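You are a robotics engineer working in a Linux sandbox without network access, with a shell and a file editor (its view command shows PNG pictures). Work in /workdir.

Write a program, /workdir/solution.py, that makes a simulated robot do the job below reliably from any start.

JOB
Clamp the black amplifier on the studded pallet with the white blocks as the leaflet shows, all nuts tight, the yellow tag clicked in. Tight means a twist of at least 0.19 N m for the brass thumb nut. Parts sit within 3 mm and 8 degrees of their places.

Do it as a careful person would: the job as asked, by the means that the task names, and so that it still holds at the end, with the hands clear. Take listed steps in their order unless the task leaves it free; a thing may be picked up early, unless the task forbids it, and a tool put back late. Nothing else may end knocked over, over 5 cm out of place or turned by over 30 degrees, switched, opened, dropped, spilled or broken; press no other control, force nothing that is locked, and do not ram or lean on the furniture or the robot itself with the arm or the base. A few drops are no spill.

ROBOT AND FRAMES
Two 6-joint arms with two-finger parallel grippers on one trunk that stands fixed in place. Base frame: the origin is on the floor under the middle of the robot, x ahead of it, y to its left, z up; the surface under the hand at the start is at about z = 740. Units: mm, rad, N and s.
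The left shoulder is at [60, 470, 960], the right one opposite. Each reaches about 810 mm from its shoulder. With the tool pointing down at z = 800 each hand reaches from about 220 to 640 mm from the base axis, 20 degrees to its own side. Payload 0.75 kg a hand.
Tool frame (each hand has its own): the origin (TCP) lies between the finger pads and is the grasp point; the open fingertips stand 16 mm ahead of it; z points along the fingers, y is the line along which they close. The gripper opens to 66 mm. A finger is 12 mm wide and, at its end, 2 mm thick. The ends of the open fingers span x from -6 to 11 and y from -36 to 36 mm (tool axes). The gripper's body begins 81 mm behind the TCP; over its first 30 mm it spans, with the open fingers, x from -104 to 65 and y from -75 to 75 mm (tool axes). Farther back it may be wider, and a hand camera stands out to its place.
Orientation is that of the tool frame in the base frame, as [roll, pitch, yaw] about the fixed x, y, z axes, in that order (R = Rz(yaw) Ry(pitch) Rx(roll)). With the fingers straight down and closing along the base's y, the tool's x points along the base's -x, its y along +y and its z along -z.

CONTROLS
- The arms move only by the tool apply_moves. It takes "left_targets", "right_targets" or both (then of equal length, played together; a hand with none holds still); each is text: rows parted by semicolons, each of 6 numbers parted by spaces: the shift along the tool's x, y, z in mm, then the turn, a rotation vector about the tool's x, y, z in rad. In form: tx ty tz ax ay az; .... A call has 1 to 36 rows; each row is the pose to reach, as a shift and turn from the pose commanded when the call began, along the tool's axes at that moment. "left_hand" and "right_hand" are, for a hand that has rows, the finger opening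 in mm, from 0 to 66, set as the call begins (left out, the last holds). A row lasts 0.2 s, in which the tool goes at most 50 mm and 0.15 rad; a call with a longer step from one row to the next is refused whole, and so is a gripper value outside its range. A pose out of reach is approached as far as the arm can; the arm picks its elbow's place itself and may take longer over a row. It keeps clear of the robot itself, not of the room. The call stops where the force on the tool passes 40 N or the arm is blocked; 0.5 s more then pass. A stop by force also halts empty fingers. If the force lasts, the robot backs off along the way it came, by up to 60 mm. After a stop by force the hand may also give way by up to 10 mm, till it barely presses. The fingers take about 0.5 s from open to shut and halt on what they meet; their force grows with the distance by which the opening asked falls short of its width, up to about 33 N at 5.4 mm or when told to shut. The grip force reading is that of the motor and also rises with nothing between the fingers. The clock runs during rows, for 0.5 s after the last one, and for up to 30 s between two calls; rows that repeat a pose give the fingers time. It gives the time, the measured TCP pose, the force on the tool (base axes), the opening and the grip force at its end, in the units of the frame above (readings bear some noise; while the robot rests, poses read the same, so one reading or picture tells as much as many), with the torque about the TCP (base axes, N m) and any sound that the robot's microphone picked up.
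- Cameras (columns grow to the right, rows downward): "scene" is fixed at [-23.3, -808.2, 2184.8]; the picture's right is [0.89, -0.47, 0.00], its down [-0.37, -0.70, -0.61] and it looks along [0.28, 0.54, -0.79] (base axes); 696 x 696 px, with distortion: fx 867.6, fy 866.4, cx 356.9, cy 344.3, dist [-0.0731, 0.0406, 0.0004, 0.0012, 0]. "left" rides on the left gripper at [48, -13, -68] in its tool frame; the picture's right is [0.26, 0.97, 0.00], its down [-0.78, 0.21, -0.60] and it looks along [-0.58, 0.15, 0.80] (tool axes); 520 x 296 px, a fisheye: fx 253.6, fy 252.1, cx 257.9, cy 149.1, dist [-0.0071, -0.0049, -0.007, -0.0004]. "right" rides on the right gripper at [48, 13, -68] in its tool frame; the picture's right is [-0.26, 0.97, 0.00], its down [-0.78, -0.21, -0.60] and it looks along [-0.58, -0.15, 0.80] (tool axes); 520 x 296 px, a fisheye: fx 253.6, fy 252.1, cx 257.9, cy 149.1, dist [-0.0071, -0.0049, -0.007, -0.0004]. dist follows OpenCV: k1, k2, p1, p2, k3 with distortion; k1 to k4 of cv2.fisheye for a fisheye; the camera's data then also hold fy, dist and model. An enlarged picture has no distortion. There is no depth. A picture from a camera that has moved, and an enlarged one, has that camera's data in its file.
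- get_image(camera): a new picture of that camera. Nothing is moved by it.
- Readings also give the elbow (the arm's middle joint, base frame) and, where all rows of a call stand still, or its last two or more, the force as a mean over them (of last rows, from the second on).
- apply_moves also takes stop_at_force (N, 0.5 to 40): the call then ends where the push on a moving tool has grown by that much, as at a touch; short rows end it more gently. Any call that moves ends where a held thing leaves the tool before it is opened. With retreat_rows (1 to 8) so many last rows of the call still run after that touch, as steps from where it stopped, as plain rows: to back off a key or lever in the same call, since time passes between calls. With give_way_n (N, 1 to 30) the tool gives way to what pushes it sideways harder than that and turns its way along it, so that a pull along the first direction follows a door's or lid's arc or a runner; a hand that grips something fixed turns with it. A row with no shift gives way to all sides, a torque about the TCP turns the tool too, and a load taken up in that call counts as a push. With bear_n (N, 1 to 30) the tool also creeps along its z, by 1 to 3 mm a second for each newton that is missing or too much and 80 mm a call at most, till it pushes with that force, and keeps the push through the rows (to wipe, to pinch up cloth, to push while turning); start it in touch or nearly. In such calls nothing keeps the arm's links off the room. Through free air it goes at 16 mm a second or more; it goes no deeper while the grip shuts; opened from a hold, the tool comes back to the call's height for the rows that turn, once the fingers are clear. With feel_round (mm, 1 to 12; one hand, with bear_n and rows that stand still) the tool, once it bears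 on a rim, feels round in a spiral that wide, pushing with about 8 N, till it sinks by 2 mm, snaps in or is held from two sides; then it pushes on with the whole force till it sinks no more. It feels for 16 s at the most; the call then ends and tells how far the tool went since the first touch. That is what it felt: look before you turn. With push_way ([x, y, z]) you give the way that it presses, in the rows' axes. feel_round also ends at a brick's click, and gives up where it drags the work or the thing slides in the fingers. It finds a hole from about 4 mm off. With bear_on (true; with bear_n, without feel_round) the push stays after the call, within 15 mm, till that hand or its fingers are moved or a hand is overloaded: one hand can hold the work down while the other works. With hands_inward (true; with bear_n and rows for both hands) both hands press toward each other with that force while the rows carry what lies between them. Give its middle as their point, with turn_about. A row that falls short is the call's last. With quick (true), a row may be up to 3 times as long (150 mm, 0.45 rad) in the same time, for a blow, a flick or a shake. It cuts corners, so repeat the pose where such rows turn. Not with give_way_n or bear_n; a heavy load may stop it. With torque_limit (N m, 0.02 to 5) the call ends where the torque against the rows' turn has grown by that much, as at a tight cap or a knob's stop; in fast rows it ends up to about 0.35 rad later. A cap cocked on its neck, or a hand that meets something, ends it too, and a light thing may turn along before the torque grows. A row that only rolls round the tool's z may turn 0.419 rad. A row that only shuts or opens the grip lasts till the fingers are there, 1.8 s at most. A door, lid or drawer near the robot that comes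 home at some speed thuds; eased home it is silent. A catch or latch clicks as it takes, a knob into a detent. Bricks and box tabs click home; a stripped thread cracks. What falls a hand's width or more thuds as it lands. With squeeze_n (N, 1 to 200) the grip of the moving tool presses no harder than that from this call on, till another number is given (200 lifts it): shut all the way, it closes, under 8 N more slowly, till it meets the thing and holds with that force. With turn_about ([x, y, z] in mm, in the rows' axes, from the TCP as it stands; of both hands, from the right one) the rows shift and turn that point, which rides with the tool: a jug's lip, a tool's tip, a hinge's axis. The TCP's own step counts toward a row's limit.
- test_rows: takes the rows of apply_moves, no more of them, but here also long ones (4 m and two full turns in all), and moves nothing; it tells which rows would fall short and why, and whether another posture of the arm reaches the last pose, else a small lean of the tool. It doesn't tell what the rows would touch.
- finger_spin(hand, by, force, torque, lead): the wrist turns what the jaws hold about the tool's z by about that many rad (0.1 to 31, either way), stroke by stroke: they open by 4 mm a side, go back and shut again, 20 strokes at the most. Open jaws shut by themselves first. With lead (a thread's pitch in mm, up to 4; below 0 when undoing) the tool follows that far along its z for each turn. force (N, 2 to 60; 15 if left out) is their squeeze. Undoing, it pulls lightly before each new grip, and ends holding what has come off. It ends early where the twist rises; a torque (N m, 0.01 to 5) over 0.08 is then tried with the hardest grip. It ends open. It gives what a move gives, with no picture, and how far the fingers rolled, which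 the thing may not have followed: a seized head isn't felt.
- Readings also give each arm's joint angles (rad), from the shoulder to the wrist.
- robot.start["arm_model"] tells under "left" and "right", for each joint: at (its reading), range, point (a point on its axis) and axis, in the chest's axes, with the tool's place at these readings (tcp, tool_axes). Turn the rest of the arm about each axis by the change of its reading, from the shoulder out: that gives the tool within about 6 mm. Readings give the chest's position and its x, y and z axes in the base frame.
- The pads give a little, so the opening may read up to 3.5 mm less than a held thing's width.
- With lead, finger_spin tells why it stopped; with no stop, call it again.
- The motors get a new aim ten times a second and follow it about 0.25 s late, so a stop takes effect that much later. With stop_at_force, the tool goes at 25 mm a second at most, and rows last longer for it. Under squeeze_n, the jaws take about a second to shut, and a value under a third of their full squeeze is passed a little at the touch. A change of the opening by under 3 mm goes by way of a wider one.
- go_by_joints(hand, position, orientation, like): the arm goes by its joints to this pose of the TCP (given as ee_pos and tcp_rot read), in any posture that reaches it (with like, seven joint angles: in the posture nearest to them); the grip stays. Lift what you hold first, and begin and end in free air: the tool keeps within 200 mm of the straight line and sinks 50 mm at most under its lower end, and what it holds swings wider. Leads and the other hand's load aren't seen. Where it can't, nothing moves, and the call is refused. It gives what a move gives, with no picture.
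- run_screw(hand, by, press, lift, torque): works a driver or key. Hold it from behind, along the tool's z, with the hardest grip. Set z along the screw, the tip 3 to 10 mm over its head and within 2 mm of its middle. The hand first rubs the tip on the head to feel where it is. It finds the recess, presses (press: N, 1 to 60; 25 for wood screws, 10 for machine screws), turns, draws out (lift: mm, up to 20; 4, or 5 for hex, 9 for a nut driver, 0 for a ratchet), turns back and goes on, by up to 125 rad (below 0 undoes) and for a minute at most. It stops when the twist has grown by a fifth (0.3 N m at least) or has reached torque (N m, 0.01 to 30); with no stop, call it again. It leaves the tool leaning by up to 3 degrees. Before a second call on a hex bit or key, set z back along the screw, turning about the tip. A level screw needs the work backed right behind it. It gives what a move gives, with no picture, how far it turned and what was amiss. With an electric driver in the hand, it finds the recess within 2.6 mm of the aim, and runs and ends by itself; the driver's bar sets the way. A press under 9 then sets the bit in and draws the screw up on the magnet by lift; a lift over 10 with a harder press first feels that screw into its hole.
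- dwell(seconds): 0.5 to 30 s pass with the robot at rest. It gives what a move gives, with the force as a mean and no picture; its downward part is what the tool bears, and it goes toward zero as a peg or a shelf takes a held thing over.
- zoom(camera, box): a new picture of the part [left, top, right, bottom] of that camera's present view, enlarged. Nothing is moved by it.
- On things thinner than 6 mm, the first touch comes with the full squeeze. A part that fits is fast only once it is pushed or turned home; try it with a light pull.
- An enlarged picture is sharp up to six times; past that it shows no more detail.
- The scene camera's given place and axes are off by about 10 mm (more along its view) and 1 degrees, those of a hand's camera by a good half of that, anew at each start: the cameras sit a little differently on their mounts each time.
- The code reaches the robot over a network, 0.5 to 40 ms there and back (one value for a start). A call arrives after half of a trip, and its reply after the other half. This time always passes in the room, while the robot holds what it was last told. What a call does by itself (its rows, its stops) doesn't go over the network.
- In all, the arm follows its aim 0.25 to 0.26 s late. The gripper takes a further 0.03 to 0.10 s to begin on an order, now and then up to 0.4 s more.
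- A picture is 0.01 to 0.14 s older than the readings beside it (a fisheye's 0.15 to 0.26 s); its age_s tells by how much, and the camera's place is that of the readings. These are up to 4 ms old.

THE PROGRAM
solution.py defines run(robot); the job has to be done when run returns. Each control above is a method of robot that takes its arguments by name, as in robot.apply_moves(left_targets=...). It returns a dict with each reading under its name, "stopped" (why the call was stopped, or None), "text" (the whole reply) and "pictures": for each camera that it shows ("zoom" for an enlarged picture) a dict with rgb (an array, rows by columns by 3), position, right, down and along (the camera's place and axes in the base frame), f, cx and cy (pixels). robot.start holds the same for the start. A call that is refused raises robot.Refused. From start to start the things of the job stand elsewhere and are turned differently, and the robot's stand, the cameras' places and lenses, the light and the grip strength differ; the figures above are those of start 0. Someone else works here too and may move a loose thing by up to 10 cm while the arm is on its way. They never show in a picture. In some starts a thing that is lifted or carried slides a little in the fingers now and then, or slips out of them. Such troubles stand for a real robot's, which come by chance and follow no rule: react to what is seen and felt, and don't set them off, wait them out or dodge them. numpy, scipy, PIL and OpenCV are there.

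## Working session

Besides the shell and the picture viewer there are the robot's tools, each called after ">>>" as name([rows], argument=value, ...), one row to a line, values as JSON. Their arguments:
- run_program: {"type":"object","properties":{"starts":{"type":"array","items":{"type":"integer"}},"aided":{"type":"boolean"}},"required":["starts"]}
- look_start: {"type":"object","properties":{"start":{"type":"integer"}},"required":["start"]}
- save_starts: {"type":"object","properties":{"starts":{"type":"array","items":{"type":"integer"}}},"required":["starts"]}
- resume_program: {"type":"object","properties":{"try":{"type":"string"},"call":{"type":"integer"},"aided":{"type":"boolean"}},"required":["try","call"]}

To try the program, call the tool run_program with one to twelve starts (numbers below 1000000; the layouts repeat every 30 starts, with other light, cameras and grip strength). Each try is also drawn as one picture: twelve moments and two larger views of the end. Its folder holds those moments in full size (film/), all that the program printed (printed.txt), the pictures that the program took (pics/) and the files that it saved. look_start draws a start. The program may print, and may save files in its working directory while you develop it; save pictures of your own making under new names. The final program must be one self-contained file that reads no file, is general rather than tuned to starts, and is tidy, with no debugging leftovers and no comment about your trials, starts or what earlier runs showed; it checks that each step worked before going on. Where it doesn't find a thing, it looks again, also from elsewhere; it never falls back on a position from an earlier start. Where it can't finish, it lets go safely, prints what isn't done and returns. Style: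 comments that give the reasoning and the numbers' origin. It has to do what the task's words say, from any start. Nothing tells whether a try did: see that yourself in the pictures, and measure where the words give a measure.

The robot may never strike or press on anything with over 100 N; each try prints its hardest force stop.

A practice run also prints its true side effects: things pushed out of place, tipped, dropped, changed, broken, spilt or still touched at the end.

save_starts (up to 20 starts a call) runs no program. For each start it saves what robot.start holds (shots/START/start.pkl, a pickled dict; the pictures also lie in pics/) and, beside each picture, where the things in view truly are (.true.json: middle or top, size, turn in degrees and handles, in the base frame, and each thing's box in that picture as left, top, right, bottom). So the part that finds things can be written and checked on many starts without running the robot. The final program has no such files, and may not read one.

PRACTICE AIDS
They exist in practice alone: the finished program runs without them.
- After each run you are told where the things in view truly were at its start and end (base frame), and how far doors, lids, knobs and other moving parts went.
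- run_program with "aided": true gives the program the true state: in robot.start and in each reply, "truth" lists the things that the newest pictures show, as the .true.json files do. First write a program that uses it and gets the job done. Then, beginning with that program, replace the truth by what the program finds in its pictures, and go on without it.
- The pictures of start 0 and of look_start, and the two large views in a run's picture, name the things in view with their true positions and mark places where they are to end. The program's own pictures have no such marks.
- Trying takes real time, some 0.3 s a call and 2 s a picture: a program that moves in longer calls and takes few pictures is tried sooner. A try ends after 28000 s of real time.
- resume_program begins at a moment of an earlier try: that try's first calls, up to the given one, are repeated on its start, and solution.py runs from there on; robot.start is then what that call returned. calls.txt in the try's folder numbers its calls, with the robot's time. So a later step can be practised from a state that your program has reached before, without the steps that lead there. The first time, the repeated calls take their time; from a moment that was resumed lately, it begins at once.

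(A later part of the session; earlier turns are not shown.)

```bash
cd /workdir; cat src/60_finding.py src/80_job.py; cat dev/debug.py dev/main.py dev/build.sh dev/ed.py
```

```text
# ---------------------------------------------------------------------------
# Finding things by their colour on the green table, then by their edges.
# ---------------------------------------------------------------------------

GOOD_FIT = 0.62         # share of matched edges: over 0.7 where the thing is, under 0.4 elsewhere
CELL, CORNER, CELLS = 3.0, np.array([130.0, -600.0]), (260, 400)    # a grid over all that the arms reach
GRID = CORNER + CELL * np.moveaxis(np.indices(CELLS), 0, -1)


def from_above(picture, image, height):
    """An image of the picture's size on the grid, as if all it shows lay at this height."""
    points = apply(inv(picture.pose), np.dstack([GRID, np.full(CELLS, height)]))
    pixels = picture.project(points).astype(np.float32)
    pixels[~picture.shows(pixels) | (points[..., 2] < 0)] = -9
    return cv2.remap(image, pixels, None, cv2.INTER_NEAREST)


def table_colour(picture):
    """The table's colour for this camera: that of the least red third of the grey and green in front."""
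    ahead = (abs(GRID[..., 0] - 450) < 200) & (abs(GRID[..., 1]) < 350)
    found = from_above(picture, picture.rgb, TABLE)[ahead] + 4.0
    found = found[(found[:, 1] > 45) & (abs(found[:, 2] / found[:, 1] - 1) < 0.3)]
    red = found[:, 0] / found[:, 1]
    return np.median(found[red <= np.percentile(red, 10) + 0.06], axis=0)


def colours(picture):
    """Each pixel's class, or 0 where the room isn't seen. Beside the table, white has
    1.36 times as much red for its green, a rest twice the blue, and brass under half."""
    r, g, b = ((cv2.GaussianBlur(picture.rgb.astype(np.float32), (0, 0), 0.7) + 4) / picture.green).transpose(2, 0, 1)
    classes = np.select([(b > 1.4 * g) & (b > 0.35), (b < 0.68 * g) & (r > 1.15 * g), g < 0.45, r < 1.17 * g, g > 1.05],
                        [BLUE, GOLD, BLACK, GREEN, WHITE], GREY)
    return classes.astype(np.uint8) * picture.open


def best_matches(image, inside, around, yaws, allowed):
    """For each yaw the best (score, x, y, yaw) of a box on the grid: the image is to be
    high in the box inside and low in the rest of the box around (x0, x1, y0, y1)."""
    reach = int(norm(np.abs(around).reshape(2, 2).max(1)) / CELL)
    offsets = CELL * (np.moveaxis(np.indices((2 * reach + 1,) * 2), 0, -1) - reach)
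    found = []
    for yaw in yaws:
        x, y = np.moveaxis(offsets @ rot_z(yaw)[:2, :2], -1, 0)
        core, whole = ((x > x0) & (x < x1) & (y > y0) & (y < y1) for x0, x1, y0, y1 in (inside, around))
        rim = whole & ~core
        score = cv2.filter2D(image, -1, core / core.sum() - rim / rim.sum(), borderType=cv2.BORDER_CONSTANT)
        best = np.where(allowed, score, -9).argmax()
        found.append((score.flat[best], *GRID.reshape(-1, 2)[best], yaw))
    return sorted(found, reverse=True)


def find_pallet(picture, screens=()):
    """The pallet's fit, or None: a white square on green, then the quarter turn that suits its marks."""
    classes = from_above(picture, colours(picture), TABLE + PLATE)
    image = (classes == WHITE) - 1.0 * (classes == GREEN)
    allowed = (abs(GRID[..., 0] - 450) < 220) & (abs(GRID[..., 1]) < 300)
    _, x, y, yaw = best_matches(image, (-135, 135) * 2, (-170, 170) * 2, np.arange(0, 90, 5) * DEG, allowed)[0]
    expected = inv(picture.pose) @ flat(x, y, TABLE + PLATE, yaw)
    for doubt in (spread((12, 12, 20), (3, 3, 4)), spread((8, 8, 10), (2, 2, 2))):
        fits = [locate(picture, PALLET, expected @ flat(0, 0, 0, turn), doubt, screens)
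                for turn in np.arange(4) * np.pi / 2]
        best = max(fits, key=lambda fit: fit.share)
        expected = best.T
    return best if best.share > GOOD_FIT and best.matched > 80 else None


def map_furniture(room, pictures):
    """The table's edges and the leaflet's foot, from where the pictures show green."""
    maps = np.array([from_above(picture, colours(picture), room.table) for picture in pictures])
    green = (maps == GREEN).sum(0) > 0.4 * (maps > 0).sum(0)
    _, labels, sizes, _ = cv2.connectedComponentsWithStats(green.astype(np.uint8))
    table = labels == 1 + sizes[1:, cv2.CC_STAT_AREA].argmax()
    x, y = GRID[table.sum(1) > 50, 0, 0], GRID[0, table.sum(0) > 50, 1]
    room.set_table(x.min(), y.min(), y.max())
    image = ((maps == WHITE).any(0) & ~green) - 1.0 * green
    image[PALLET.distance(apply(inv(room.pallet), np.dstack([GRID, np.full(CELLS, room.table + 5)]))) < 10] = -1
    allowed = (abs(GRID[..., 0] - 700) < 150) & (abs(GRID[..., 1]) < 300)
    _, x, y, yaw = best_matches(image, (0, 40, -212, 212), (-30, 40, -250, 250), np.arange(-20, 21) * DEG, allowed)[0]
    room.set_leaflet(flat(x, y, room.table, yaw))


def silhouette(picture, points, T):
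    """The convex outline in the picture of points that are given in the frame T."""
    seen = apply(inv(picture.pose) @ T, points)
    seen[:, 2] = np.maximum(seen[:, 2], 5)
    return cv2.convexHull(picture.project(seen).astype(np.float32))


def painted(picture, outline, margin=0):
    mask = cv2.fillConvexPoly(np.zeros_like(picture.open), np.rint(outline).astype(np.int32), 1)
    return cv2.dilate(mask, np.ones((2 * margin + 1,) * 2, np.uint8)) > 0


def middle_of(outline):
    m = cv2.moments(outline)
    return np.array([m["m10"], m["m01"]]) / max(m["m00"], 1e-6)


def at_height(picture, pixels, height):
    rays = picture.rays(pixels) @ picture.pose[:3, :3].T
    return picture.pose[:3, 3] + rays * ((height - picture.pose[2, 3]) / np.minimum(rays[..., 2:], -0.05))


def strange_patches(room, picture):
    """(kind, outline, place) of each whole patch on the table that no known thing explains."""
    classes = colours(picture)
    scale = int(1 + 3 * picture.focal[0] / (picture.pose[2, 3] - room.table))       # about 3 mm, in pixels
    covers = [(kind, painted(picture, silhouette(picture, points, T), scale)) for kind, points, T in
              [(STUD, PALLET.samples[:, :3], room.pallet)] + [(p.kind, p.kind.points, p.T) for p in room.parts]]
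    blind = cv2.dilate(1 - picture.open, np.ones((5, 5), np.uint8), borderValue=1) > 0
    found = []
    for kind in (AMPLIFIER, REST, NUT, BLOCK):
        mask = classes == kind.colour
        for other, cover in covers:
            # Most things have some black and white on them, and the amplifier a brown patch.
            if kind.colour in (WHITE, BLACK, other.colour) or other is AMPLIFIER:
                mask &= ~cover
        mask = cv2.morphologyEx(mask.astype(np.uint8), cv2.MORPH_OPEN, np.ones((scale // 3 + 1,) * 2, np.uint8))
        _, labels, sizes, _ = cv2.connectedComponentsWithStats(mask)
        for label in np.nonzero(sizes[1:, cv2.CC_STAT_AREA] > 25)[0] + 1:
            patch = labels == label
            outline = cv2.convexHull(np.argwhere(patch)[:, ::-1].astype(np.float32))
            ground = at_height(picture, outline[:, 0], room.table + 10)
            size = cv2.contourArea(ground[:, :2].astype(np.float32)) / kind.radius ** 2
            is_label = kind is BLOCK and (classes[painted(picture, outline, scale) & ~patch] == BLACK).mean() > 0.25
            if 0.7 < size < 7 and room.on_table(ground.mean(0)) and not blind[patch].any() and not is_label:
                # For its green, the tag has at most 0.3 of the table's blue, and brass at least 0.4.
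                _, g, b = ((picture.rgb[patch] + 4.0) / picture.green).T
                found.append((TAG if kind is NUT and np.percentile(b / g, 25) < 0.35 else kind, outline, ground.mean(0)))
    return found


def fit_in_room(picture, shape, T, covariance, hidden_by=()):
    """locate() with poses in the base frame."""
    back = inv(picture.pose)
    fit = locate(picture, shape, back @ T, covariance, [(other, back @ place) for other, place in hidden_by])
    log("fit", [k.name for k in STEPS if k.shape is shape], fit.T, fit.matched, fit.visible, back @ T)
    fit.T, fit.good = picture.pose @ fit.T, fit.share > GOOD_FIT and fit.matched > 25
    return fit


def lying_doubt(T, mm, degrees):
    """Covariance for a part that lies level, but may be off sideways and turned by so much."""
    return carried(pose(rotation=T[:3, :3].T), spread((mm, mm, 1.5), (0.5, 0.5, degrees)))


def identify(room, picture, kind, outline):
    """The part that a patch shows, or None: the poses whose outlines suit best are tried by their edges."""
    guesses, area = [], cv2.contourArea(outline)
    seen = at_height(picture, middle_of(outline), room.table + 15)
    for stance in kind.stances:
        ranked = []
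        for turn in TURNS[:1] if kind.is_round and abs(stance[2, 2]) > 0.9 else TURNS:
            T = shifted(turn @ stance, (*seen[:2], room.ground(seen)))
            for _ in range(2):
                T = shifted(T, seen - at_height(picture, middle_of(silhouette(picture, kind.points, T)), seen[2]))
            own = silhouette(picture, kind.points, T)
            common = cv2.intersectConvexConvex(own, outline)[0]
            ranked.append((common / (area + cv2.contourArea(own) - common), T))
        guesses += sorted(ranked, key=lambda guess: -guess[0])[:6]
    fits = [fit_in_room(picture, kind.shape, T, lying_doubt(T, 2, 6), room.things())
            for overlap, T in sorted(guesses, key=lambda guess: -guess[0])[:12] if overlap > 0.5]
    best = max(fits, key=lambda fit: fit.share, default=None)
    return Part(kind, room.laid(kind, best.T)) if best and best.good else None


def forget_missing(room, picture):
    """Strike out the loose parts whose places are in plain view and lack their colour."""
    classes, eye = colours(picture), picture.pose[:3, 3]
    for part in room.loose():
        outline = silhouette(picture, part.kind.points, part.T)
        if (picture.shows(outline).all() and norm(part.middle() - eye) < 600
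                and not any(shape.hides(apply(inv(T), [part.middle()]), apply(inv(T), eye))[0]
                            for shape, T in room.things(part))
                and (classes[painted(picture, outline)] == part.kind.colour).mean() < 0.12):
            log("forget", part.kind.name, part.T)
            room.parts.remove(part)


# ---------------------------------------------------------------------------
# The job.
# ---------------------------------------------------------------------------

# A nut is turned by an upright hand, which reaches 599 mm from its shoulder and is
# steady to about this far. The pallet is drawn nearer for the work if need be.
STEADY_REACH = 582.0


class Job:
    def __init__(self, robot):
        self.arms = [Arm(robot, "left"), Arm(robot, "right")]
        self.room = Room(self.arms)
        self.hands = Hands(self.room)
        self.home = None                # where the pallet stood
        self.failed = []                # (arm, part, grasp) of moves that went wrong
        self.move = None

    def prepare(self):
        """Find the pallet, calibrate on it, and map the furniture."""
        room, views = self.room, []
        for arm in self.arms:           # straight back first: the shelf may be beside a hand
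            arm.set_aim()
            arm.go(shifted(arm.tool(), (min(0, 230 - arm.tool()[0, 3]), 0, 0)), parking(arm), opening=OPEN)
        for arm in self.arms:
            for view in LOOKOUTS:
                arm.go(lookout(arm, *view), rest=4)
                picture = arm.look()
                picture.green = arm.green = table_colour(picture) if arm.green is None else arm.green
                views.append((arm, arm.q, picture))
            arm.go(parking(arm))
        found = ((picture, find_pallet(picture)) for _, _, picture in views[::4] + views[1::4])
        picture, fit = next(((picture, fit) for picture, fit in found if fit), (None, None))
        if fit is None:
            raise Trouble("the pallet isn't found")
        rough = picture.pose @ fit.T
        calibration = Calibration(self.arms, flat(*rough[:2, 3], TABLE + PLATE, yaw_of(rough)))
        for arm in self.arms:
            arm.go(lookout(arm, *LOOKOUTS[0]))
            calibration.tour(arm)
            arm.go(lookout(arm, *LOOKOUTS[0]), parking(arm))
        log("cal", calibration.x, (calibration.residuals(calibration.x) ** 2).sum(), len(calibration.views))
        room.table = calibration.x[26] - PLATE
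        room.set_pallet(flat(*calibration.x[24:]))
        for arm, q, picture in views:
            picture.pose = arm.tool(q) @ arm.eye()
        map_furniture(room, [picture for _, _, picture in views])
        self.home = room.pallet
        self.hands.survey()

    def reach(self, pallet):
        """How far the worst stud is from the nearer shoulder."""
        return max(min(arm.radius(stud) for arm in self.arms) for stud in apply(pallet, np.pad(STUDS, ((0, 0), (0, 1)))))

    def in_the_way(self, shift):
        """The loose parts that the pallet would come near; it sways by some 10 mm when it is pulled."""
        found = []
        for part in self.room.loose():
            points = apply(part.T, part.kind.points) * (1, 1, 0) + (self.room.table + 5) * UP
            if min(PALLET.distance(apply(inv(shifted(self.room.pallet, s * shift)), points)).min()
                   for s in np.linspace(0.3, 1.1, 5)) < 12:
                found.append(part)
        return found

    def working_shift(self):
        """The pallet's least troublesome shift that brings all studs well within reach."""
        options = []
        for y in range(-150, 151, 10):
            x = next((x for x in range(0, -250, -5)
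                      if self.reach(shifted(self.room.pallet, (x, y, 0))) < STEADY_REACH - 10), None)
            if x is not None:
                shift = np.array([x, y, 0.0])
                options.append((norm(shift) + 40 * len(self.in_the_way(shift)), shift))
        return min(options, key=lambda option: option[0])[1]

    def slide_pallet(self, shift):
        """One step towards shifting the pallet: put a part out of its way, or pull it a bit."""
        room = self.room
        for part in self.in_the_way(shift):
            path = [(PALLET, shifted(room.pallet, s * shift)) for s in (0.4, 0.8, 1.2)]
            spots = room.free_spots(part, path)
            spots = spots[np.argsort(norm(spots - part.middle(), axis=1))[:16]]
            return self.carry([part], [shifted(turn, spot) for spot in spots for turn in TURNS[::2]], False)
        self.hands.drag(shift / np.ceil(norm(shift) / 50), yaw_of(self.home))

    def carry(self, parts, goals, are_places):
        """One move of one of the parts towards one of the goals."""
        def barred(arm, part, grasp):
            return any(arm is a and part is p and apart(grasp, g) < 10 for a, p, g in self.failed)

        move = self.move = plan(self.room, parts, goals, barred)
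        if move is None:
            self.room.parts = self.room.fitted()
            self.hands.survey()
            raise Trouble(f"no way is found to move a {parts[0].kind.name}")
        log("move", move.part.kind.name, move.arm.name, move.part.T, move.grasp, move.target, move.is_last, move.opening)
        if self.hands.pick(move):
            if move.is_last and are_places:
                self.hands.fit(move.arm, move.target, move.opening[1])
            else:
                self.hands.put_down(move.arm, move.target, move.opening[1])

    def step(self):
        """Do the next thing that the leaflet asks for; gives False when nothing is left."""
        room, self.move = self.room, None
        slack = [nut for nut in room.fitted(NUT) if not nut.fast]
        kind = next((kind for kind in STEPS if room.free_places(kind)), None)
        holder = next((arm for arm in self.arms if arm.load), None)
        if holder:
            self.hands.set_aside(holder)
        elif room.pallet_lost or kind and not room.loose(kind):
            self.hands.survey()
            if room.pallet_lost or kind and not room.loose(kind):
                raise Trouble(f"no {'pallet' if room.pallet_lost else kind.name} is found")
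        elif (slack or room.free_places(NUT)) and self.reach(room.pallet) > STEADY_REACH:
            self.slide_pallet(self.working_shift())
        elif slack:
            self.hands.tighten(slack[0])
        elif kind:
            self.carry(room.loose(kind), [room.pallet @ place for place in room.free_places(kind)], True)
        elif norm(self.home[:2, 3] - room.pallet[:2, 3]) > 25:
            shift = self.home[:3, 3] - room.pallet[:3, 3]
            self.slide_pallet(shift * (1 - 12 / norm(shift)))
        else:
            return False
        return True

    def recover(self):
        """Empty the hands safely after a step has gone wrong."""
        if self.move:
            self.failed.append((self.move.arm, self.move.part, self.move.grasp))
        for arm in self.arms:
            if arm.load and arm.grip(0) and arm.opening < arm.load.kind.widths.min() - 4:
                log("note", "lost", arm.load.kind.name, arm.tool()[:3, 3].round())
                arm.load = None
            if arm.load is None and arm.tool()[2, 3] < self.room.table + 110:
                self.hands.let_go(arm, min(OPEN, arm.opening + 14))

    def run(self):
        self.prepare()
        troubles = 0
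        for _ in range(120):
            try:
                log("step", self.arms[0].reply["clock"], self.arms[1].reply["clock"], snapshot(self))
                if not self.step():
                    break
            except Trouble as trouble:
                print("Trouble:", trouble)
                log("trouble", str(trouble))
                troubles += 1
                self.recover()
                if troubles > 8:
                    break
        for arm in self.arms:
            self.hands.park(arm)


def run(robot):
    Job(robot).run()
import pickle as _pickle
LOG=[]
def log(*a): LOG.append(a)
def dump(): _pickle.dump(LOG,open('log.pkl','wb'))
def snapshot(job):
    r=job.room
    return dict(errors=[a.errors for a in job.arms],green=[a.green for a in job.arms],table=r.table,pallet=r.pallet,edges=(r.front,r.right,r.left),leaflet=r.furniture[1][1],home=job.home,
        parts=[(p.kind.name,p.T,p.place,p.fast) for p in r.parts],ncall=NCALL[0])
NCALL=[0]

class _Counting:
    def __init__(s,r): s._r=r
    def __getattr__(s,k):
        v=getattr(s._r,k)
        if k in('start','Refused'): return v
        def f(**kw):
            NCALL[0]+=1; return v(**kw)
        return f
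_run=run
def run(robot):
    try: _run(_Counting(robot))
    finally: dump()
#!/bin/bash
cd /workdir; cat src/*.py dev/debug.py "$@" > solution.py; python -c "import ast;ast.parse(open('/workdir/solution.py').read())"
def sub(f,a,b):
    f='/workdir/src/'+f; s=open(f).read(); assert s.count(a)==1,(f,a,s.count(a)); open(f,'w').write(s.replace(a,b))
def between(f,a,b,new):
    """replace from the start of a up to (not including) b"""
    f='/workdir/src/'+f; s=open(f).read(); assert s.count(a)==1,(f,a,s.count(a)); i=s.index(a); j=s.index(b,i+1) if b else len(s); open(f,'w').write(s[:i]+new+s[j:])
```

```bash
cd /workdir; cat src/70_handling.py
```

```text
# ---------------------------------------------------------------------------
# Looking and handling. Each step is checked; one that fails raises Trouble.
# ---------------------------------------------------------------------------

# Where a hand looks over the table from, clear of the shelf: distance from the shoulder,
# heading inwards, further turn and lean (degrees). The open fingers hide part of each view.
LOOKOUTS = [(300, 55, 10, 0), (280, 45, -10, 15), (190, 25, -15, 18), (190, 25, -10, -12)]
NUT_GRIP = 36.5         # the TCP above a nut's underside: the fingertips then cover its head
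STROKE = 2.6            # the wrist turns a nut from this far back to this far on
TIGHT = 0.40            # N m as read: the 0.19 asked for, up to 0.1 of the wrist's friction, and spare


def lookout(arm, radius, heading, turn=0, lean=0, height=110):
    heading *= -arm.side * DEG
    return pointing(arm.shoulder + rot_z(heading) @ (radius, 0, height), heading - arm.side * turn * DEG, lean * DEG)


def parking(arm):
    return lookout(arm, 180, 20, height=50)


def apart(A, B):
    """How far two poses of a part are apart, in mm at 30 mm from its middle."""
    step = step_of(inv(A) @ B)
    return norm(step[:3]) + 30 * norm(step[3:])


class Hands:
    def __init__(self, room):
        self.room, self.arms = room, room.arms

    def travel(self, arm, goal, opening=None):
        """Go there through free air; only one hand is over the table at a time."""
        for other in self.arms:
            if other is not arm:
                self.park(other)
        self.move(arm, goal, opening)

    def move(self, arm, goal, opening):
        arm.set_aim()
        arm.go(*route(self.room, arm, goal, opening or round(arm.opening)), opening=opening, rest=4)

    def park(self, arm):
        if norm(arm.miss(parking(arm))[:3]) > 30:
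            self.move(arm, parking(arm), None if arm.load else OPEN)

    # -- Looking ------------------------------------------------------------

    def see_load(self, arm, picture):
        """Measure how the load lies in the fingers: it can slide, and swing between the pads."""
        pads = pose((PAD, 0, FINGER_TIP - 4))
        for scale, swings in ((1, [0]), (3, [0]), (3, (-15, 15, -30, 30, -45, 45, -60, 60))):
            holds = [pads @ pose(rotation=rot_y(swing * DEG)) @ inv(pads) @ arm.hold for swing in swings]
            doubt = spread((2 * scale, 1, 2 * scale), (1.5, 3 * scale, 2))
            fit = max((fit_in_room(picture, arm.load.kind.shape, arm.tool() @ hold, carried(inv(hold), doubt))
                       for hold in holds), key=lambda fit: fit.share)
            if fit.good:
                arm.hold = inv(arm.tool()) @ fit.T
                picture.open[painted(picture, silhouette(picture, arm.load.kind.points, fit.T), 3)] = 0
                return True
        return False

    def see_pallet(self, picture):
        """The pallet's pose as this very picture has it, so that the arm's errors cancel."""
        for doubt in (spread((2, 2, 1.5), (0.4, 0.4, 0.7)), spread((9, 9, 2), (0.5, 0.5, 3.5))):
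            fit = fit_in_room(picture, PALLET, self.room.pallet, doubt, self.room.things()[1:])
            if fit.good:
                self.room.set_pallet(fit.T)
                return fit.T
        self.room.pallet_lost = True
        raise Trouble("the pallet isn't where it was")

    def see_parts(self, arm, picture):
        """Bring the loose parts in view up to date; gives the poses of those near the hand."""
        room, seen = self.room, {}
        forget_missing(room, picture)
        for kind, outline, place in strange_patches(room, picture):
            if norm(place - picture.pose[:3, 3]) < 300:
                room.add(identify(room, picture, kind, outline))
        for part in room.loose():
            if norm(part.middle() - arm.tool()[:3, 3]) < 110 + part.kind.radius:
                for mm, degrees in ((2, 3), (5, 8)):
                    fit = fit_in_room(picture, part.kind.shape, part.T, lying_doubt(part.T, mm, degrees),
                                      room.things(part))
                    if fit.good:
                        seen[part] = room.laid(part.kind, fit.T, on_ground=False)
                        part.T = room.laid(part.kind, fit.T)
                        break
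        return seen

    def scan(self, arm):
        """Look for parts from where the hand is; each strange patch is enlarged to tell what it is."""
        room, picture, tried = self.room, arm.look(), []
        if room.pallet_lost:
            fit = find_pallet(picture)
            if fit is None:
                return
            room.set_pallet(picture.pose @ fit.T)
        forget_missing(room, picture)
        for kind, outline, place in strange_patches(room, picture):
            middle, half = middle_of(outline), max(44, 0.8 * np.ptp(outline, axis=0).max())
            if place[1] * arm.side > -60 and norm(place - picture.pose[:3, 3]) < 720 and not any(
                    painted(picture, silhouette(picture, part.kind.points, part.T))[int(middle[1]), int(middle[0])]
                    for part in tried):
                box = np.clip([middle - half, middle + half], 0, picture.size - 1)
                close = arm.look(box.astype(int).ravel().tolist())
                for kind in STEPS:                          # one kind after the other: a label isn't a block
                    for other, outline, _ in strange_patches(room, close):
                        part = other is kind and identify(room, close, kind, outline)
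                        tried += [part] if part else []
                        room.add(part)

    def survey(self):
        """Look over the table till all parts are known."""
        for arm in self.arms:
            for view in LOOKOUTS:
                if self.room.pallet_lost or self.room.missing():
                    self.travel(arm, lookout(arm, *view), OPEN)
                    self.scan(arm)

    # -- Taking and putting down ----------------------------------------------

    def close_on(self, arm, T, width, **options):
        arm.go(backed(T, 1), step=6)
        arm.settle(T, tries=3)
        arm.grip(0, **options)
        if not width - 3.5 < arm.opening < width + 1.5:     # the pads give by up to 3.5 mm
            raise Trouble(f"the {arm.name} fingers closed to {arm.opening} mm instead of {width}")

    def pick(self, move):
        """Take the part; gives False if it lies so differently that the plan must be made anew."""
        arm, part, planned = move.arm, move.part, move.part.T
        self.travel(arm, arm.nearest(backed(planned @ move.grasp, 55)), move.opening[0])
        for last in (False, True):
            T = self.see_parts(arm, arm.look()).get(part)
            if T is None:
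                self.room.drop(part)
                raise Trouble(f"a {part.kind.name} isn't where it was")
            if (apart(planned, T) > 12 or not arm.reaches(T @ move.grasp)
                    or self.room.arm_gap(arm, part.T @ move.grasp, move.opening[0]) < 0.5):
                return False
            if not last:
                arm.go(arm.nearest(backed(T @ move.grasp, 24)), step=10, rest=3)
                arm.settle(arm.nearest(backed(T @ move.grasp, 24)), 1.5, 2)
        self.close_on(arm, T @ move.grasp, move.width, squeeze_n=200)
        self.room.drop(part)
        arm.load, arm.hold = part, inv(arm.tool()) @ T
        arm.go(arm.nearest(lifted(arm.tool(), max(25, part.kind.entry + 6))), step=8)
        return True

    def let_go(self, arm, opening):
        """Open and draw back along the fingers; the load stays where it is."""
        part = arm.load
        arm.relax()
        arm.grip(opening)
        if part:
            part.T, arm.load = self.room.laid(part.kind, arm.tool() @ arm.hold), None
            self.room.add(part)
        arm.go(backed(arm.tool(), 20), step=8, rest=0)
        arm.go(arm.nearest(backed(arm.tool(), 30)), step=15, rest=4)

    def hover(self, arm, target, height):
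        T = arm.nearest(lifted(target @ inv(arm.hold), height))
        if not arm.reaches(T):
            raise Trouble(f"the {arm.load.kind.name} lies too badly in the fingers")
        self.travel(arm, T)

    def put_down(self, arm, target, opening):
        self.hover(arm, target, 25)
        picture = arm.look()
        self.see_load(arm, picture)
        self.see_parts(arm, picture)
        goal = target @ inv(arm.hold)
        load = np.pad(apply(lifted(target, 3), arm.load.kind.points), ((0, 0), (0, 1)))
        if not arm.reaches(goal) or min(self.room.gap(load), self.room.arm_gap(arm, lifted(goal, 2), opening)) < 0:
            raise Trouble(f"there is no room to put the {arm.load.kind.name} down")
        arm.go(lifted(goal, 4), step=6)
        arm.settle(lifted(goal, 4), 1.2, 2)
        arm.go(lifted(goal, -2), step=2, rest=2)            # a little too low, so that it surely stands
        self.let_go(arm, opening)
        self.see_parts(arm, arm.look())

    def set_aside(self, arm):
        """Put the load down as it lies in the fingers, upright if that can be done."""
        room, part = self.room, arm.load
        spots = room.free_spots(part)
        spots = spots[np.argsort(norm(spots - arm.tool()[:3, 3], axis=1))[:40]]
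        targets = np.array([shifted(turn @ stance, spot) for stance in part.kind.stances for spot in spots for turn in TURNS])
        cost = (arm.strain(targets @ inv(arm.hold)) + 0.003 * norm(targets[:, :3, 3] - arm.tool()[:3, 3], axis=1)
                + 2 * REGRASP * (targets[:, 2, 2] < 0.99))
        for target in targets[np.argsort(cost)[:min(400, np.isfinite(cost).sum())]]:
            opening = room.roomy_opening(arm, target @ inv(arm.hold), round(arm.opening) + 2, part, target, 0)
            if opening:
                return self.put_down(arm, target, opening)
        raise Trouble(f"there is no place to put the {part.kind.name} down")

    # -- Fitting --------------------------------------------------------------

    def lower(self, arm, goal, kind):
        """Bring the load down onto its seat; tells whether it got there."""
        def height():
            return -arm.miss(goal)[2]

        def feel():
            arm.play([arm.aim] * 3, bear_n=8, feel_round=3, push_way=(-arm.tool()[2, :3]).tolist())

        arm.go(lifted(goal, kind.entry + 3), step=4)
        arm.settle(lifted(goal, kind.entry + 3), 0.6)
        arm.go(lifted(goal, kind.entry - 7), step=2, rest=2)
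        log("lower", kind.name, "entry", height(), arm.miss(goal))
        if height() > kind.entry - 2.5:
            arm.press(6)
            log("lower", kind.name, "pressed", height(), arm.miss(goal))
        if height() > kind.entry - 2.5:
            feel()
            log("lower", kind.name, "felt", height(), arm.miss(goal))
        if height() > kind.entry - 2.5:
            return False
        if height() > 1:
            arm.go(lifted(goal, -3), step=4, rest=2)
            log("lower", kind.name, "home", height(), arm.miss(goal))
        if height() > 4:                                    # a block can catch on the amplifier's flange
            feel()
            log("lower", kind.name, "felt home", height(), arm.miss(goal))
        if height() > 2:
            arm.press(6)
            log("lower", kind.name, "pressed home", height(), arm.miss(goal))
        return height() < 2.5

    def fit(self, arm, target, opening):
        """Put the load on its place; load and pallet are measured in one picture."""
        part, kind = arm.load, arm.load.kind
        place = inv(self.room.pallet) @ target
        self.hover(arm, target, kind.entry + 13)
        for _ in range(4):
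            picture = arm.look()
            if not self.see_load(arm, picture):
                break
            goal = self.see_pallet(picture) @ place @ inv(arm.hold)
            if not arm.reaches(goal):
                break
            above = arm.nearest(lifted(goal, kind.entry + 13))
            if norm(arm.miss(above)[:2]) < 8 and norm(arm.miss(above)[3:]) < 0.08:
                heard = arm.heard
                if self.lower(arm, goal, kind):
                    for force in (8, 12, 16, 22) if kind is TAG else ():
                        if arm.heard == heard:
                            arm.press(force)
                    part.fast = kind is not NUT and (kind is not TAG or arm.heard > heard)
                    self.let_go(arm, opening)
                    part.place = place
                    return self.check_fitted(arm, part)
                arm.go(lifted(arm.tool(), kind.entry + 13 + arm.miss(goal)[2]), step=5)
                arm.set_aim()
            arm.go(above, step=8, rest=4)
        raise Trouble(f"the {kind.name} doesn't go into its place")

    def check_fitted(self, arm, part):
        """Look whether the part sits as it should; if it doesn't, it counts as loose."""
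        picture = arm.look()
        pallet = self.see_pallet(picture)
        fit = fit_in_room(picture, part.kind.shape, pallet @ part.place, spread(1.5, (1.5, 1.5, 3)),
                          self.room.things(part))
        off = step_of(inv(pallet @ part.place) @ fit.T)
        log("fitted", part.kind.name, off, fit.share)
        if not fit.good or norm(off[:2]) > 3 or off[2] > 2.5 or norm(off[3:]) > 8 * DEG:
            part.place, part.T = None, fit.T
            raise Trouble(f"a {part.kind.name} doesn't sit right")

    def tighten(self, nut):
        """Screw a nut down by strokes of the wrist, with a light grip that slips before
        anything is forced, and from its seat on with the full grip, by feel."""
        room = self.room
        arm = min(self.arms, key=lambda arm: arm.radius(nut.middle()))

        def over(T, height=0):
            return pointing(T[:3, 3] + (NUT_GRIP + height) * UP, arm.heading(T[:3, 3]), 0, -STROKE)

        self.travel(arm, over(nut.T, 25), 38)
        seated = False
        for _ in range(16):                                 # 7 turns take 9 strokes
            picture = arm.look()
            pallet = self.see_pallet(picture)
            fit = fit_in_room(picture, NUT.shape, pallet @ nut.place, spread(1.5, 0.3), room.things(nut))
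            height = (inv(pallet) @ fit.T)[2, 3]
            if not fit.good:
                nut.place = None
                raise Trouble("a nut has left its stud")
            nut.place = pose((*nut.place[:2, 3], height), nut.place[:3, :3])
            self.close_on(arm, over(fit.T, -0.5), 24.8, squeeze_n=200 if seated else 12)
            if seated:
                nut.fast = self.wrench(arm) and height < BLOCK_TOP + 1.5
                seated = False
            else:
                reply = arm.roll(STROKE, 0.4 if height > BLOCK_TOP + 1.8 else 0.2, torque_limit=0.08)
                seated = bool(reply["stopped"]) or height < BLOCK_TOP + 0.3
            log("stroke", height, seated, arm.twist, arm.q[5], arm.opening, arm.reply["stopped"])
            if nut.fast:
                return self.let_go(arm, 38)
            arm.relax()
            arm.grip(38)
            log("note", "open", arm.miss(over(fit.T))[:3].round(1))
            arm.set_aim()
            arm.roll(-STROKE)
        raise Trouble("a nut doesn't get tight")

    def wrench(self, arm):
        """Turn on in small steps till the twist is there; gives False if the nut still runs freely."""
        for _ in range(25):
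            arm.roll(arm.aim[5] + (0.008 if arm.twist > 0.2 else 0.025))
            log("wrench", arm.twist, arm.aim[5] - arm.q[5], arm.q[5], arm.opening)
            if arm.twist > TIGHT:
                return True
        return arm.twist > TIGHT - 0.07                     # weak fingers slip a little earlier

    # -- The pallet -----------------------------------------------------------

    def drag(self, shift, yaw):
        """Slide the pallet by a shift: by the amplifier if that is on, else by the stud
        that turns it most nearly to the given yaw."""
        room = self.room
        handles = room.fitted(AMPLIFIER) or sorted(
            (Part(STUD, room.pallet @ flat(x, y, 0)) for x, y in STUDS),
            key=lambda stud: abs(wrap(yaw_of(dragged(room.pallet, stud.T[:3, 3], shift)) - yaw))
            + 0.001 * min(arm.radius(stud.T[:3, 3]) for arm in self.arms))
        for handle in handles:
            kind, place = handle.kind, inv(room.pallet) @ handle.T
            cost = strains(room, kind, np.array([handle.T, shifted(handle.T, 1.3 * shift)])).sum(1)
            for a, g in zip(*np.unravel_index(np.argsort(cost, axis=None)[:np.isfinite(cost).sum()], cost.shape)):
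                arm, grasp = self.arms[a], kind.grasps[g]
                opening = room.roomy_opening(arm, handle.T @ grasp, kind.widths[g], handle, handle.T, 2)
                if opening:
                    self.travel(arm, arm.nearest(backed(handle.T @ grasp, 45)), opening)
                    T = self.see_pallet(arm.look()) @ place @ grasp
                    arm.go(arm.nearest(backed(T, 24)), step=10)
                    self.close_on(arm, T, kind.widths[g], squeeze_n=200)
                    start = arm.tool()
                    # The soft arm trails by about 12 mm under the pallet's friction.
                    arm.go(shifted(start, shift * (1 + 12 / norm(shift))), step=5, rest=3)
                    room.set_pallet(dragged(room.pallet, handle.T[:3, 3], -arm.miss(start)[:3]))
                    self.let_go(arm, opening)
                    self.see_pallet(arm.look())
                    return
        raise Trouble("the pallet can't be got hold of")


def dragged(pallet, point, shift):
    """Where the pallet gets to when a point of it is pulled. Its friction is spread
    as if 150 mm from its middle (measured), which sets how much it turns."""
    lever = (point - pallet[:3, 3]) * (1, 1, 0)
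    turn = rot_z(np.cross(lever, shift)[2] / (150 ** 2 + lever @ lever))
    return pose(pallet[:3, 3] + shift + lever - turn @ lever, turn @ pallet[:3, :3])
```

```bash
cd /workdir/dev; cp -r ../src /workdir/dev/src_021; cat lib.py; cat an2.py; cat t35.py; cat mk.py
```

```text
import os,glob,pickle,json,sys,time
os.environ['OMP_NUM_THREADS']='1'; os.environ['OPENBLAS_NUM_THREADS']='1'
from debug import log
for _f in sorted(glob.glob('/workdir/src/*.py')): exec(compile(open(_f).read(),_f,'exec'))
np.set_printoptions(suppress=True,linewidth=200,precision=2)
def draw(pic,items,scale=2):
    im=cv2.resize(pic.rgb[:,:,::-1],None,fx=scale,fy=scale,interpolation=cv2.INTER_CUBIC)
    for it in items:
        shape,T=it[:2]; scr=it[2] if len(it)>2 else ()
        px,n,_,ch,sg=edge_pixels(pic,shape,T,scr)
        for p,c,s in zip(px,ch,sg): cv2.circle(im,tuple(np.int32(((p+.5)*scale-.5)*16)),16,[(0,0,255),(255,0,255)][c] if s else (0,200,0),-1,cv2.LINE_AA,4)
    return im
def grid(ims,n,f='/workdir/dev/a.png'):
    h=max(i.shape[0] for i in ims); w=max(i.shape[1] for i in ims)
    ims=[np.pad(i,((0,h-i.shape[0]),(0,w-i.shape[1]),(0,0))) for i in ims]
    while len(ims)%n: ims.append(np.zeros_like(ims[0]))
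    cv2.imwrite(f,np.vstack([np.hstack(ims[i:i+n]) for i in range(0,len(ims),n)]))
def last(k=-1): return sorted(glob.glob('/workdir/runs/*'))[k]
def scatter(x,y,c=None,xl=None,yl=None,title='',size=(400,300),dy=5):
    x,y=np.asarray(x,float),np.asarray(y,float); W,H=size; im=np.full((H,W,3),255,np.uint8)
    xl=xl or (x.min(),x.max()+1e-9); yl=yl or (y.min(),y.max()+1e-9)
    X=lambda v:int(10+(v-xl[0])/(xl[1]-xl[0])*(W-20)); Y=lambda v:int(H-10-(v-yl[0])/(yl[1]-yl[0])*(H-20))
    for v in np.arange(np.ceil(yl[0]/dy)*dy,yl[1],dy):
        cv2.line(im,(0,Y(v)),(W,Y(v)),(90,90,90) if abs(v)<1e-9 else (220,220,220),1); cv2.putText(im,f'{v:g}',(0,Y(v)),0,.35,(0,0,0))
    cols=np.random.default_rng(3).integers(0,220,(64,3))
    for i in range(len(x)): cv2.circle(im,(X(x[i]),Y(y[i])),2,cols[int(c[i])%64 if c is not None else 0].tolist(),-1)
    cv2.putText(im,f'{title} x {xl[0]:.2f}..{xl[1]:.2f}',(30,12),0,.45,(0,0,0)); return im
from an import *
import re
def rep(r,frm=0,to=10**9):
    L,d=getlog(r); step=-1; line=''; nl=-1; w=[]
    for l in L:
        k=l[0]
        if k=='look': nl+=1
        if k=='step': step+=1
        if not frm<=step<=to: continue
        if k=='step': line+=f"\n#{step} t={max(l[1],l[2]):.0f} c{l[3]['ncall']} p{nl+1} "
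        elif k=='move': line+=f"{l[1].split()[-1]} {l[2][0]} {l[3][:2,3].round().astype(int).tolist()}>{l[5][:2,3].round().astype(int).tolist()} ln{180-tilt_of(l[3]@l[4])/DEG:.0f} {'' if l[6] else 'wait'} "
        elif k=='route' and l[2]<-3: line+=f" route({l[2]:.0f})"
        elif k=='lower': line+=f" {l[2]}={l[3]:.1f}({l[4][0]:.1f},{l[4][1]:.1f})"
        elif k=='fitted': line+=f" FIT{f1(l[2][:3])}{norm(l[2][3:])/DEG:.0f}d {l[3]:.2f}"
        elif k=='stroke':
            if w: line+=f" W{len(w)}:{max(w):.2f}"; w=[]
            line+=f" s{l[1]:.1f}"+(f"!{l[4]:.1f}" if l[6] else '')+(f"w{l[5]}" if l[5]<22 else '')
        elif k=='wrench': w.append(l[1])
        elif k=='forget': line+=f" FORGET {l[1]}"
        elif k=='trouble': line+=f"\n  !! {l[1][:90]}"
        elif k=='note' and l[1]!='open': line+=" <"+" ".join(str(x) for x in l[1:])+">"
        elif k=='play':
            m=re.search(r'first touch: (\[.*?\])',l[5]['text'])
            if m: line+=' {'+m.group(1)+'}'
            if l[5]['stopped'] and 'bear_n' in l[4] and 'sank' not in l[5]['stopped']: line+='{'+l[5]['stopped'][28:80]+'}'
            if 'heard' in l[5]['text']: line+=' {'+re.search(r'heard.*',l[5]['text']).group(0)+'}'
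    print(r,line)
if __name__=='__main__':
    rep(sys.argv[1],*[int(x) for x in sys.argv[2:]])
from mk import *
C=pickle.load(open('cases.pkl','rb')); G={}
sel=sorted([c for c in C if sys.argv[1] in c['kind'] and c['tag']==sys.argv[2]],key=lambda c:c['share'])
sel=sel[:int(len(sel)*float(sys.argv[3]))]; sel=[sel[i] for i in np.unique(np.linspace(0,len(sel)-1,18).astype(int))]
ims=[]
for c in sel:
    G.setdefault(c['run'],None); G[c['run']]=G[c['run']] or looks(c['run']); p=G[c['run']](c['look'])
    ims.append(crop(p,SHP[c['kind']],c['T'],f"{c['run'][-2:]}/{c['look']} {c['share']:.2f}",230))
grid(ims,6)
# build a test set of (picture, kind, expected, fitted) from logs
from an import *
def cases(r):
    L,d=getlog(r); g=looks(r); nl=-1; out=[]; seen=set(); ctx=None
    for i,l in enumerate(L):
        if l[0]=='step': snap=l[3]
        if l[0]=='look': nl+=1; cur=l; seen=set()
        if l[0]=='fit' and l[1] and cur[5].get('model')=='fisheye':
            k=[k for k in STEPS if k.name==l[1][0]][0]
            A=Arm(type('R',(),{'start':START}),cur[1]); A.q,A.errors=cur[2:4]
            h=A.eye()@l[5]; held=cur[4]<k.widths.max()+1 and norm(apply(h,k.middle)-(3,0,12))<22 and min(abs(cur[4]-w+1) for w in set(k.widths))<2.6
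            W=A.tool()@h; onp=PALLET.distance(apply(inv(snap['pallet']),(*W[:2,3],745)))<0 if 'snap' in dir() else False
            tag='held' if held else 'pallet' if onp else 'table'
            key=(k.name,tag,*(l[5][:3,3]//30))
            if key not in seen and (tag!='held' or (k.name,'held') not in seen):
                seen|={key,(k.name,tag)}; out.append(dict(run=r,look=nl,kind=k.name,tag=tag,expected=l[5],T=l[2],share=l[3]/max(l[4],1),visible=l[4],snap=snap if 'snap' in dir() else None))
    return out
START=pickle.load(open('/workdir/shots/2/start.pkl','rb'))
def matches(p,shape,T,screens=()):
    px,n,slope,ch,sg=edge_pixels(p,shape,T,screens)
    tol=np.maximum(1,0.4*norm(np.einsum('ni,nij->nj',n,slope)[:,:3],axis=1))
    offs=np.arange(-3,3.1,.5); prof=sample(p.channels,px[:,None]+offs[:,None]*n[:,None]); rise=signed(prof[:,2:]-prof[:,:-2],ch,sg)
    b,h,a=rise[:,:-2],rise[:,1:-1],rise[:,2:]; pk=(h>=b)&(h>a)&(h>.12)&(h>.25*h.max(1,keepdims=True))
    return px,(pk&(abs(offs[2:-2])<=tol[:,None]+.25)).any(1)
def crop(p,shape,T,label,size=260,screens=()):
    px,ok=matches(p,shape,T,screens)
    if not len(px): return np.zeros((size,size,3),np.uint8)
    c=(px.min(0)+px.max(0))/2; half=np.ptp(px,axis=0).max()*.6+4; s=size/2/half
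    M=np.array([[s,0,size/2-s*c[0]],[0,s,size/2-s*c[1]]]); im=cv2.warpAffine(p.rgb[:,:,::-1].copy(),M,(size,size),flags=cv2.INTER_CUBIC)
    for q,o in zip(px,ok): cv2.circle(im,tuple(np.int32((M@np.r_[q,1])*16)),16,(0,200,0) if o else (0,0,255),-1,cv2.LINE_AA,4)
    cv2.putText(im,label,(2,12),0,.45,(255,255,0)); return im
if __name__=='__main__':
    C=[]
    for r in sys.argv[1:]: C+=cases(r)
    pickle.dump(C,open('cases.pkl','wb'))
    import collections
    for k,v in sorted(collections.Counter((c['kind'],c['tag']) for c in C).items()):
        s=[c['share'] for c in C if (c['kind'],c['tag'])==k]; print(k,v,np.percentile(s,[0,10,25,50,90]))
```

```bash
cd /workdir/dev; python an2.py 021_start32 | cut -c1-220 | head -70; cat t34.py; cat t16.py | head -60
```

```text
021_start32 
#0 t=225 c95 p46 rest l [319, 181]>[397, 67] ln0   entry=2.8(-0.9,0.3) home=-1.2(-1.1,-0.2) FIT[-0.1, -0.7, -1.6]0d 0.97
#1 t=263 c116 p50 rest l [293, 277]>[396, -68] ln15   entry=5.2(0.5,1.3) home=4.2(-0.7,2.7) {[-2.8, 5.1, -7.9]} felt home=-4.0(1.1,-1.6) FIT[0.3, -0.0, -1.4]1d 0.95
#2 t=308 c139 p54 amplifier l [469, 306]>[396, -1] ln0   entry=5.3(0.7,-0.9) home=0.7(-0.3,1.7) FIT[1.3, 0.0, -1.3]1d 0.74
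#3 t=349 c164 p58 block r [345, -224]>[440, -43] ln0   entry=28.5(-0.3,-0.5) home=0.9(-0.4,0.1) FIT[-0.6, 0.5, 0.2]1d 0.94
#4 t=392 c188 p62 block r [293, -251]>[352, -43] ln8   entry=25.8(0.1,0.2) home=0.1(-0.5,-0.4) FIT[-0.6, 0.4, 0.8]1d 0.92
#5 t=439 c214 p66 block r [584, -274]>[353, 41] ln8   entry=27.5(-0.4,-0.7) home=0.4(-0.5,-0.4) FIT[-0.3, 0.3, 0.6]1d 0.93
#6 t=471 c233 p70 block r [452, -276]>[306, 107] ln15 wait 
#7 t=507 c253 p74 block l [307, 109]>[440, 41] ln0   entry=27.4(-0.2,-0.2) home=0.3(-0.5,0.1) FIT[0.9, 0.6, 0.0]0d 0.95
#8 t=556 c276 p78 nut r [527, -195]>[446, -43] ln0   entry=0.6(-0.3,0.0) FIT[-0.2, 0.2, -1.0]0d 0.80
#9 t=598 c300 p82  s25.1 s24.5 s23.7 s23.4 s22.9 s22.3 s21.5 s20.8!0.4 W25:0.36 s20.1 s20.1!-1.6w5.3
  !! the right arm was stopped: stopped in row 2 (right hand): the held thing left the tool; th
#10 t=804 c444 p93  W19:0.38 s20.2!-0.1w1.3
  !! a nut has left its stud
#11 t=828 c462 p95 nut r [466, -204]>[331, -39] ln0   entry=2.7(-0.6,-0.4) home=-2.3(-0.1,-0.3) FIT[0.4, 0.2, -0.0]0d 0.71
#12 t=861 c481 p99  s23.5 s22.4 s21.4 s20.5 s19.9 s19.1 s18.2 s17.4!-0.5 W25:0.37 s17.2
#13 t=1037 c584 p108 nut r [430, -42]>[331, 40] ln0  
  !! a thumb nut isn't where it was
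#14 t=1045 c586 p109 nut r [404, -339]>[427, -47] ln15   route(-6) entry=12.2(-1.8,-0.8) pressed=13.2(-1.7,-1.3) {[1.0, 3.5, -0.1]} felt=12.5(-3.4,-4.1) entry=13.3(0.8,-4.6) pressed=12.7(0.9,-4.9) {[-0.7, -1.0, -0.7]} fe
  !! the thumb nut doesn't go into its place
#15 t=1146 c626 p115 
  !! there is no room to put the thumb nut down
#16 t=1152 c629 p116 
#17 t=1168 c639 p118 nut r [463, -6]>[426, -47] ln8  
  !! the thumb nut doesn't go into its place
#18 t=1188 c652 p121 
#19 t=1205 c663 p123 nut r [465, -122]>[330, 40] ln0   entry=3.8(-0.6,0.1) home=0.9(-1.1,-0.8) FIT[-0.1, 0.4, -0.2]0d 0.81
#20 t=1240 c686 p127  s23.6 s22.6 s22.1 s21.3 s20.3 s19.6 s18.7 s18.4!-0.8 W25:0.33 s17.8 s17.6!-2.5 W25:0.34 s17.1 s17.6!-2.5 W25:0.39 s17.5
#21 t=1506 c875 p140 nut r [662, -263]>[422, -44] ln15  
  !! the thumb nut doesn't go into its place
#22 t=1558 c898 p146 
#23 t=1574 c907 p148 nut r [458, -112]>[422, -43] ln0  
  !! the thumb nut doesn't go into its place
#24 t=1597 c921 p151 
#25 t=1612 c932 p153 nut r [459, -112]>[422, -43] ln0  
  !! the thumb nut doesn't go into its place
from an import *
def show(r,frm,to):
    L,d=getlog(r); step=-1; pas=[]; prev=None; info=''
    for l in L:
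        if l[0]=='step': step+=1; prev=None
        if not frm<=step<=to: continue
        if l[0]=='look' and l[7]:
            T=forward(np.array([60,470*(1 if l[1]=='left' else -1),960]),l[2]+l[3][:6])
            nuts=[t for t in l[7] if 'nut' in t['name']]; pal=[t for t in l[7] if 'pallet' in t['name']]
            n=min(nuts,key=lambda t:norm(np.array(t['centre'][:2])-T[:2,3]))
            if prev is None: pass
            else: print(info,'| nut turn',(prev['yaw']-n['yaw']+20)%360-20 if 'yaw' in n else '',n['centre'],pal[0]['centre'][:2],pal[0].get('yaw'))
            prev=n
        if l[0]=='wrench': pas.append(l[1:])
        if l[0]=='stroke':
            info=f"h{l[1]:.1f} wrist {(l[4]+2.6)/DEG:.0f} M{l[3]} w{l[5]}"+(f" max{max(p[0] for p in pas)}" if pas else ''); pas=[]
show(sys.argv[1],int(sys.argv[2]),int(sys.argv[3]))
from lay import *
import sys
D={1:(-30,-10),5:(-20,10),6:(-50,20),7:(-60,0),8:(-30,0),9:(-20,20),10:(-25,30),11:(-115,0),14:(-35,-20),15:(-70,-10),17:(-35,-40),19:(-20,-20),20:(-25,-10),23:(-45,-40),24:(-20,-20),25:(-15,10),28:(-75,10)}
for s in [int(a) for a in sys.argv[1:]] or range(30):
    if s in (13,16,22): continue
    room=layout(s); room.set_pallet(shifted(room.pallet,(*D.get(s,(0,0)),0)))
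    if len(room.furniture)<2:
        x=max(p.T[0,3] for p in room.parts if abs(p.T[1,3]-room.right-390)<230)+60; room.set_leaflet(flat(x,room.right+390,740))
    t0=time.time(); out=''
    for kind in STEPS:
        free=list(kind.places); out+=' '+kind.name.split()[-1]+':'
        n=0
        while free:
            m=plan(room,room.loose(kind),[room.pallet@p for p in free]); n+=1
            if m is None or n>12: out+=' FAIL'+str([p.T[:2,3].round().tolist() for p in room.loose(kind)]); break
            l1=180-tilt_of(m.part.T@m.grasp)/DEG
            out+=f" {m.arm.name[0]}{l1:.0f}"+('' if m.is_last else '>')
            m.part.T=m.target
            if m.is_last:
                i=np.argmin([norm((room.pallet@p)[:3,3]-m.target[:3,3]) for p in free]); m.part.place=free.pop(i)
    print(s,f'{time.time()-t0:.0f}s',out,flush=True)
```

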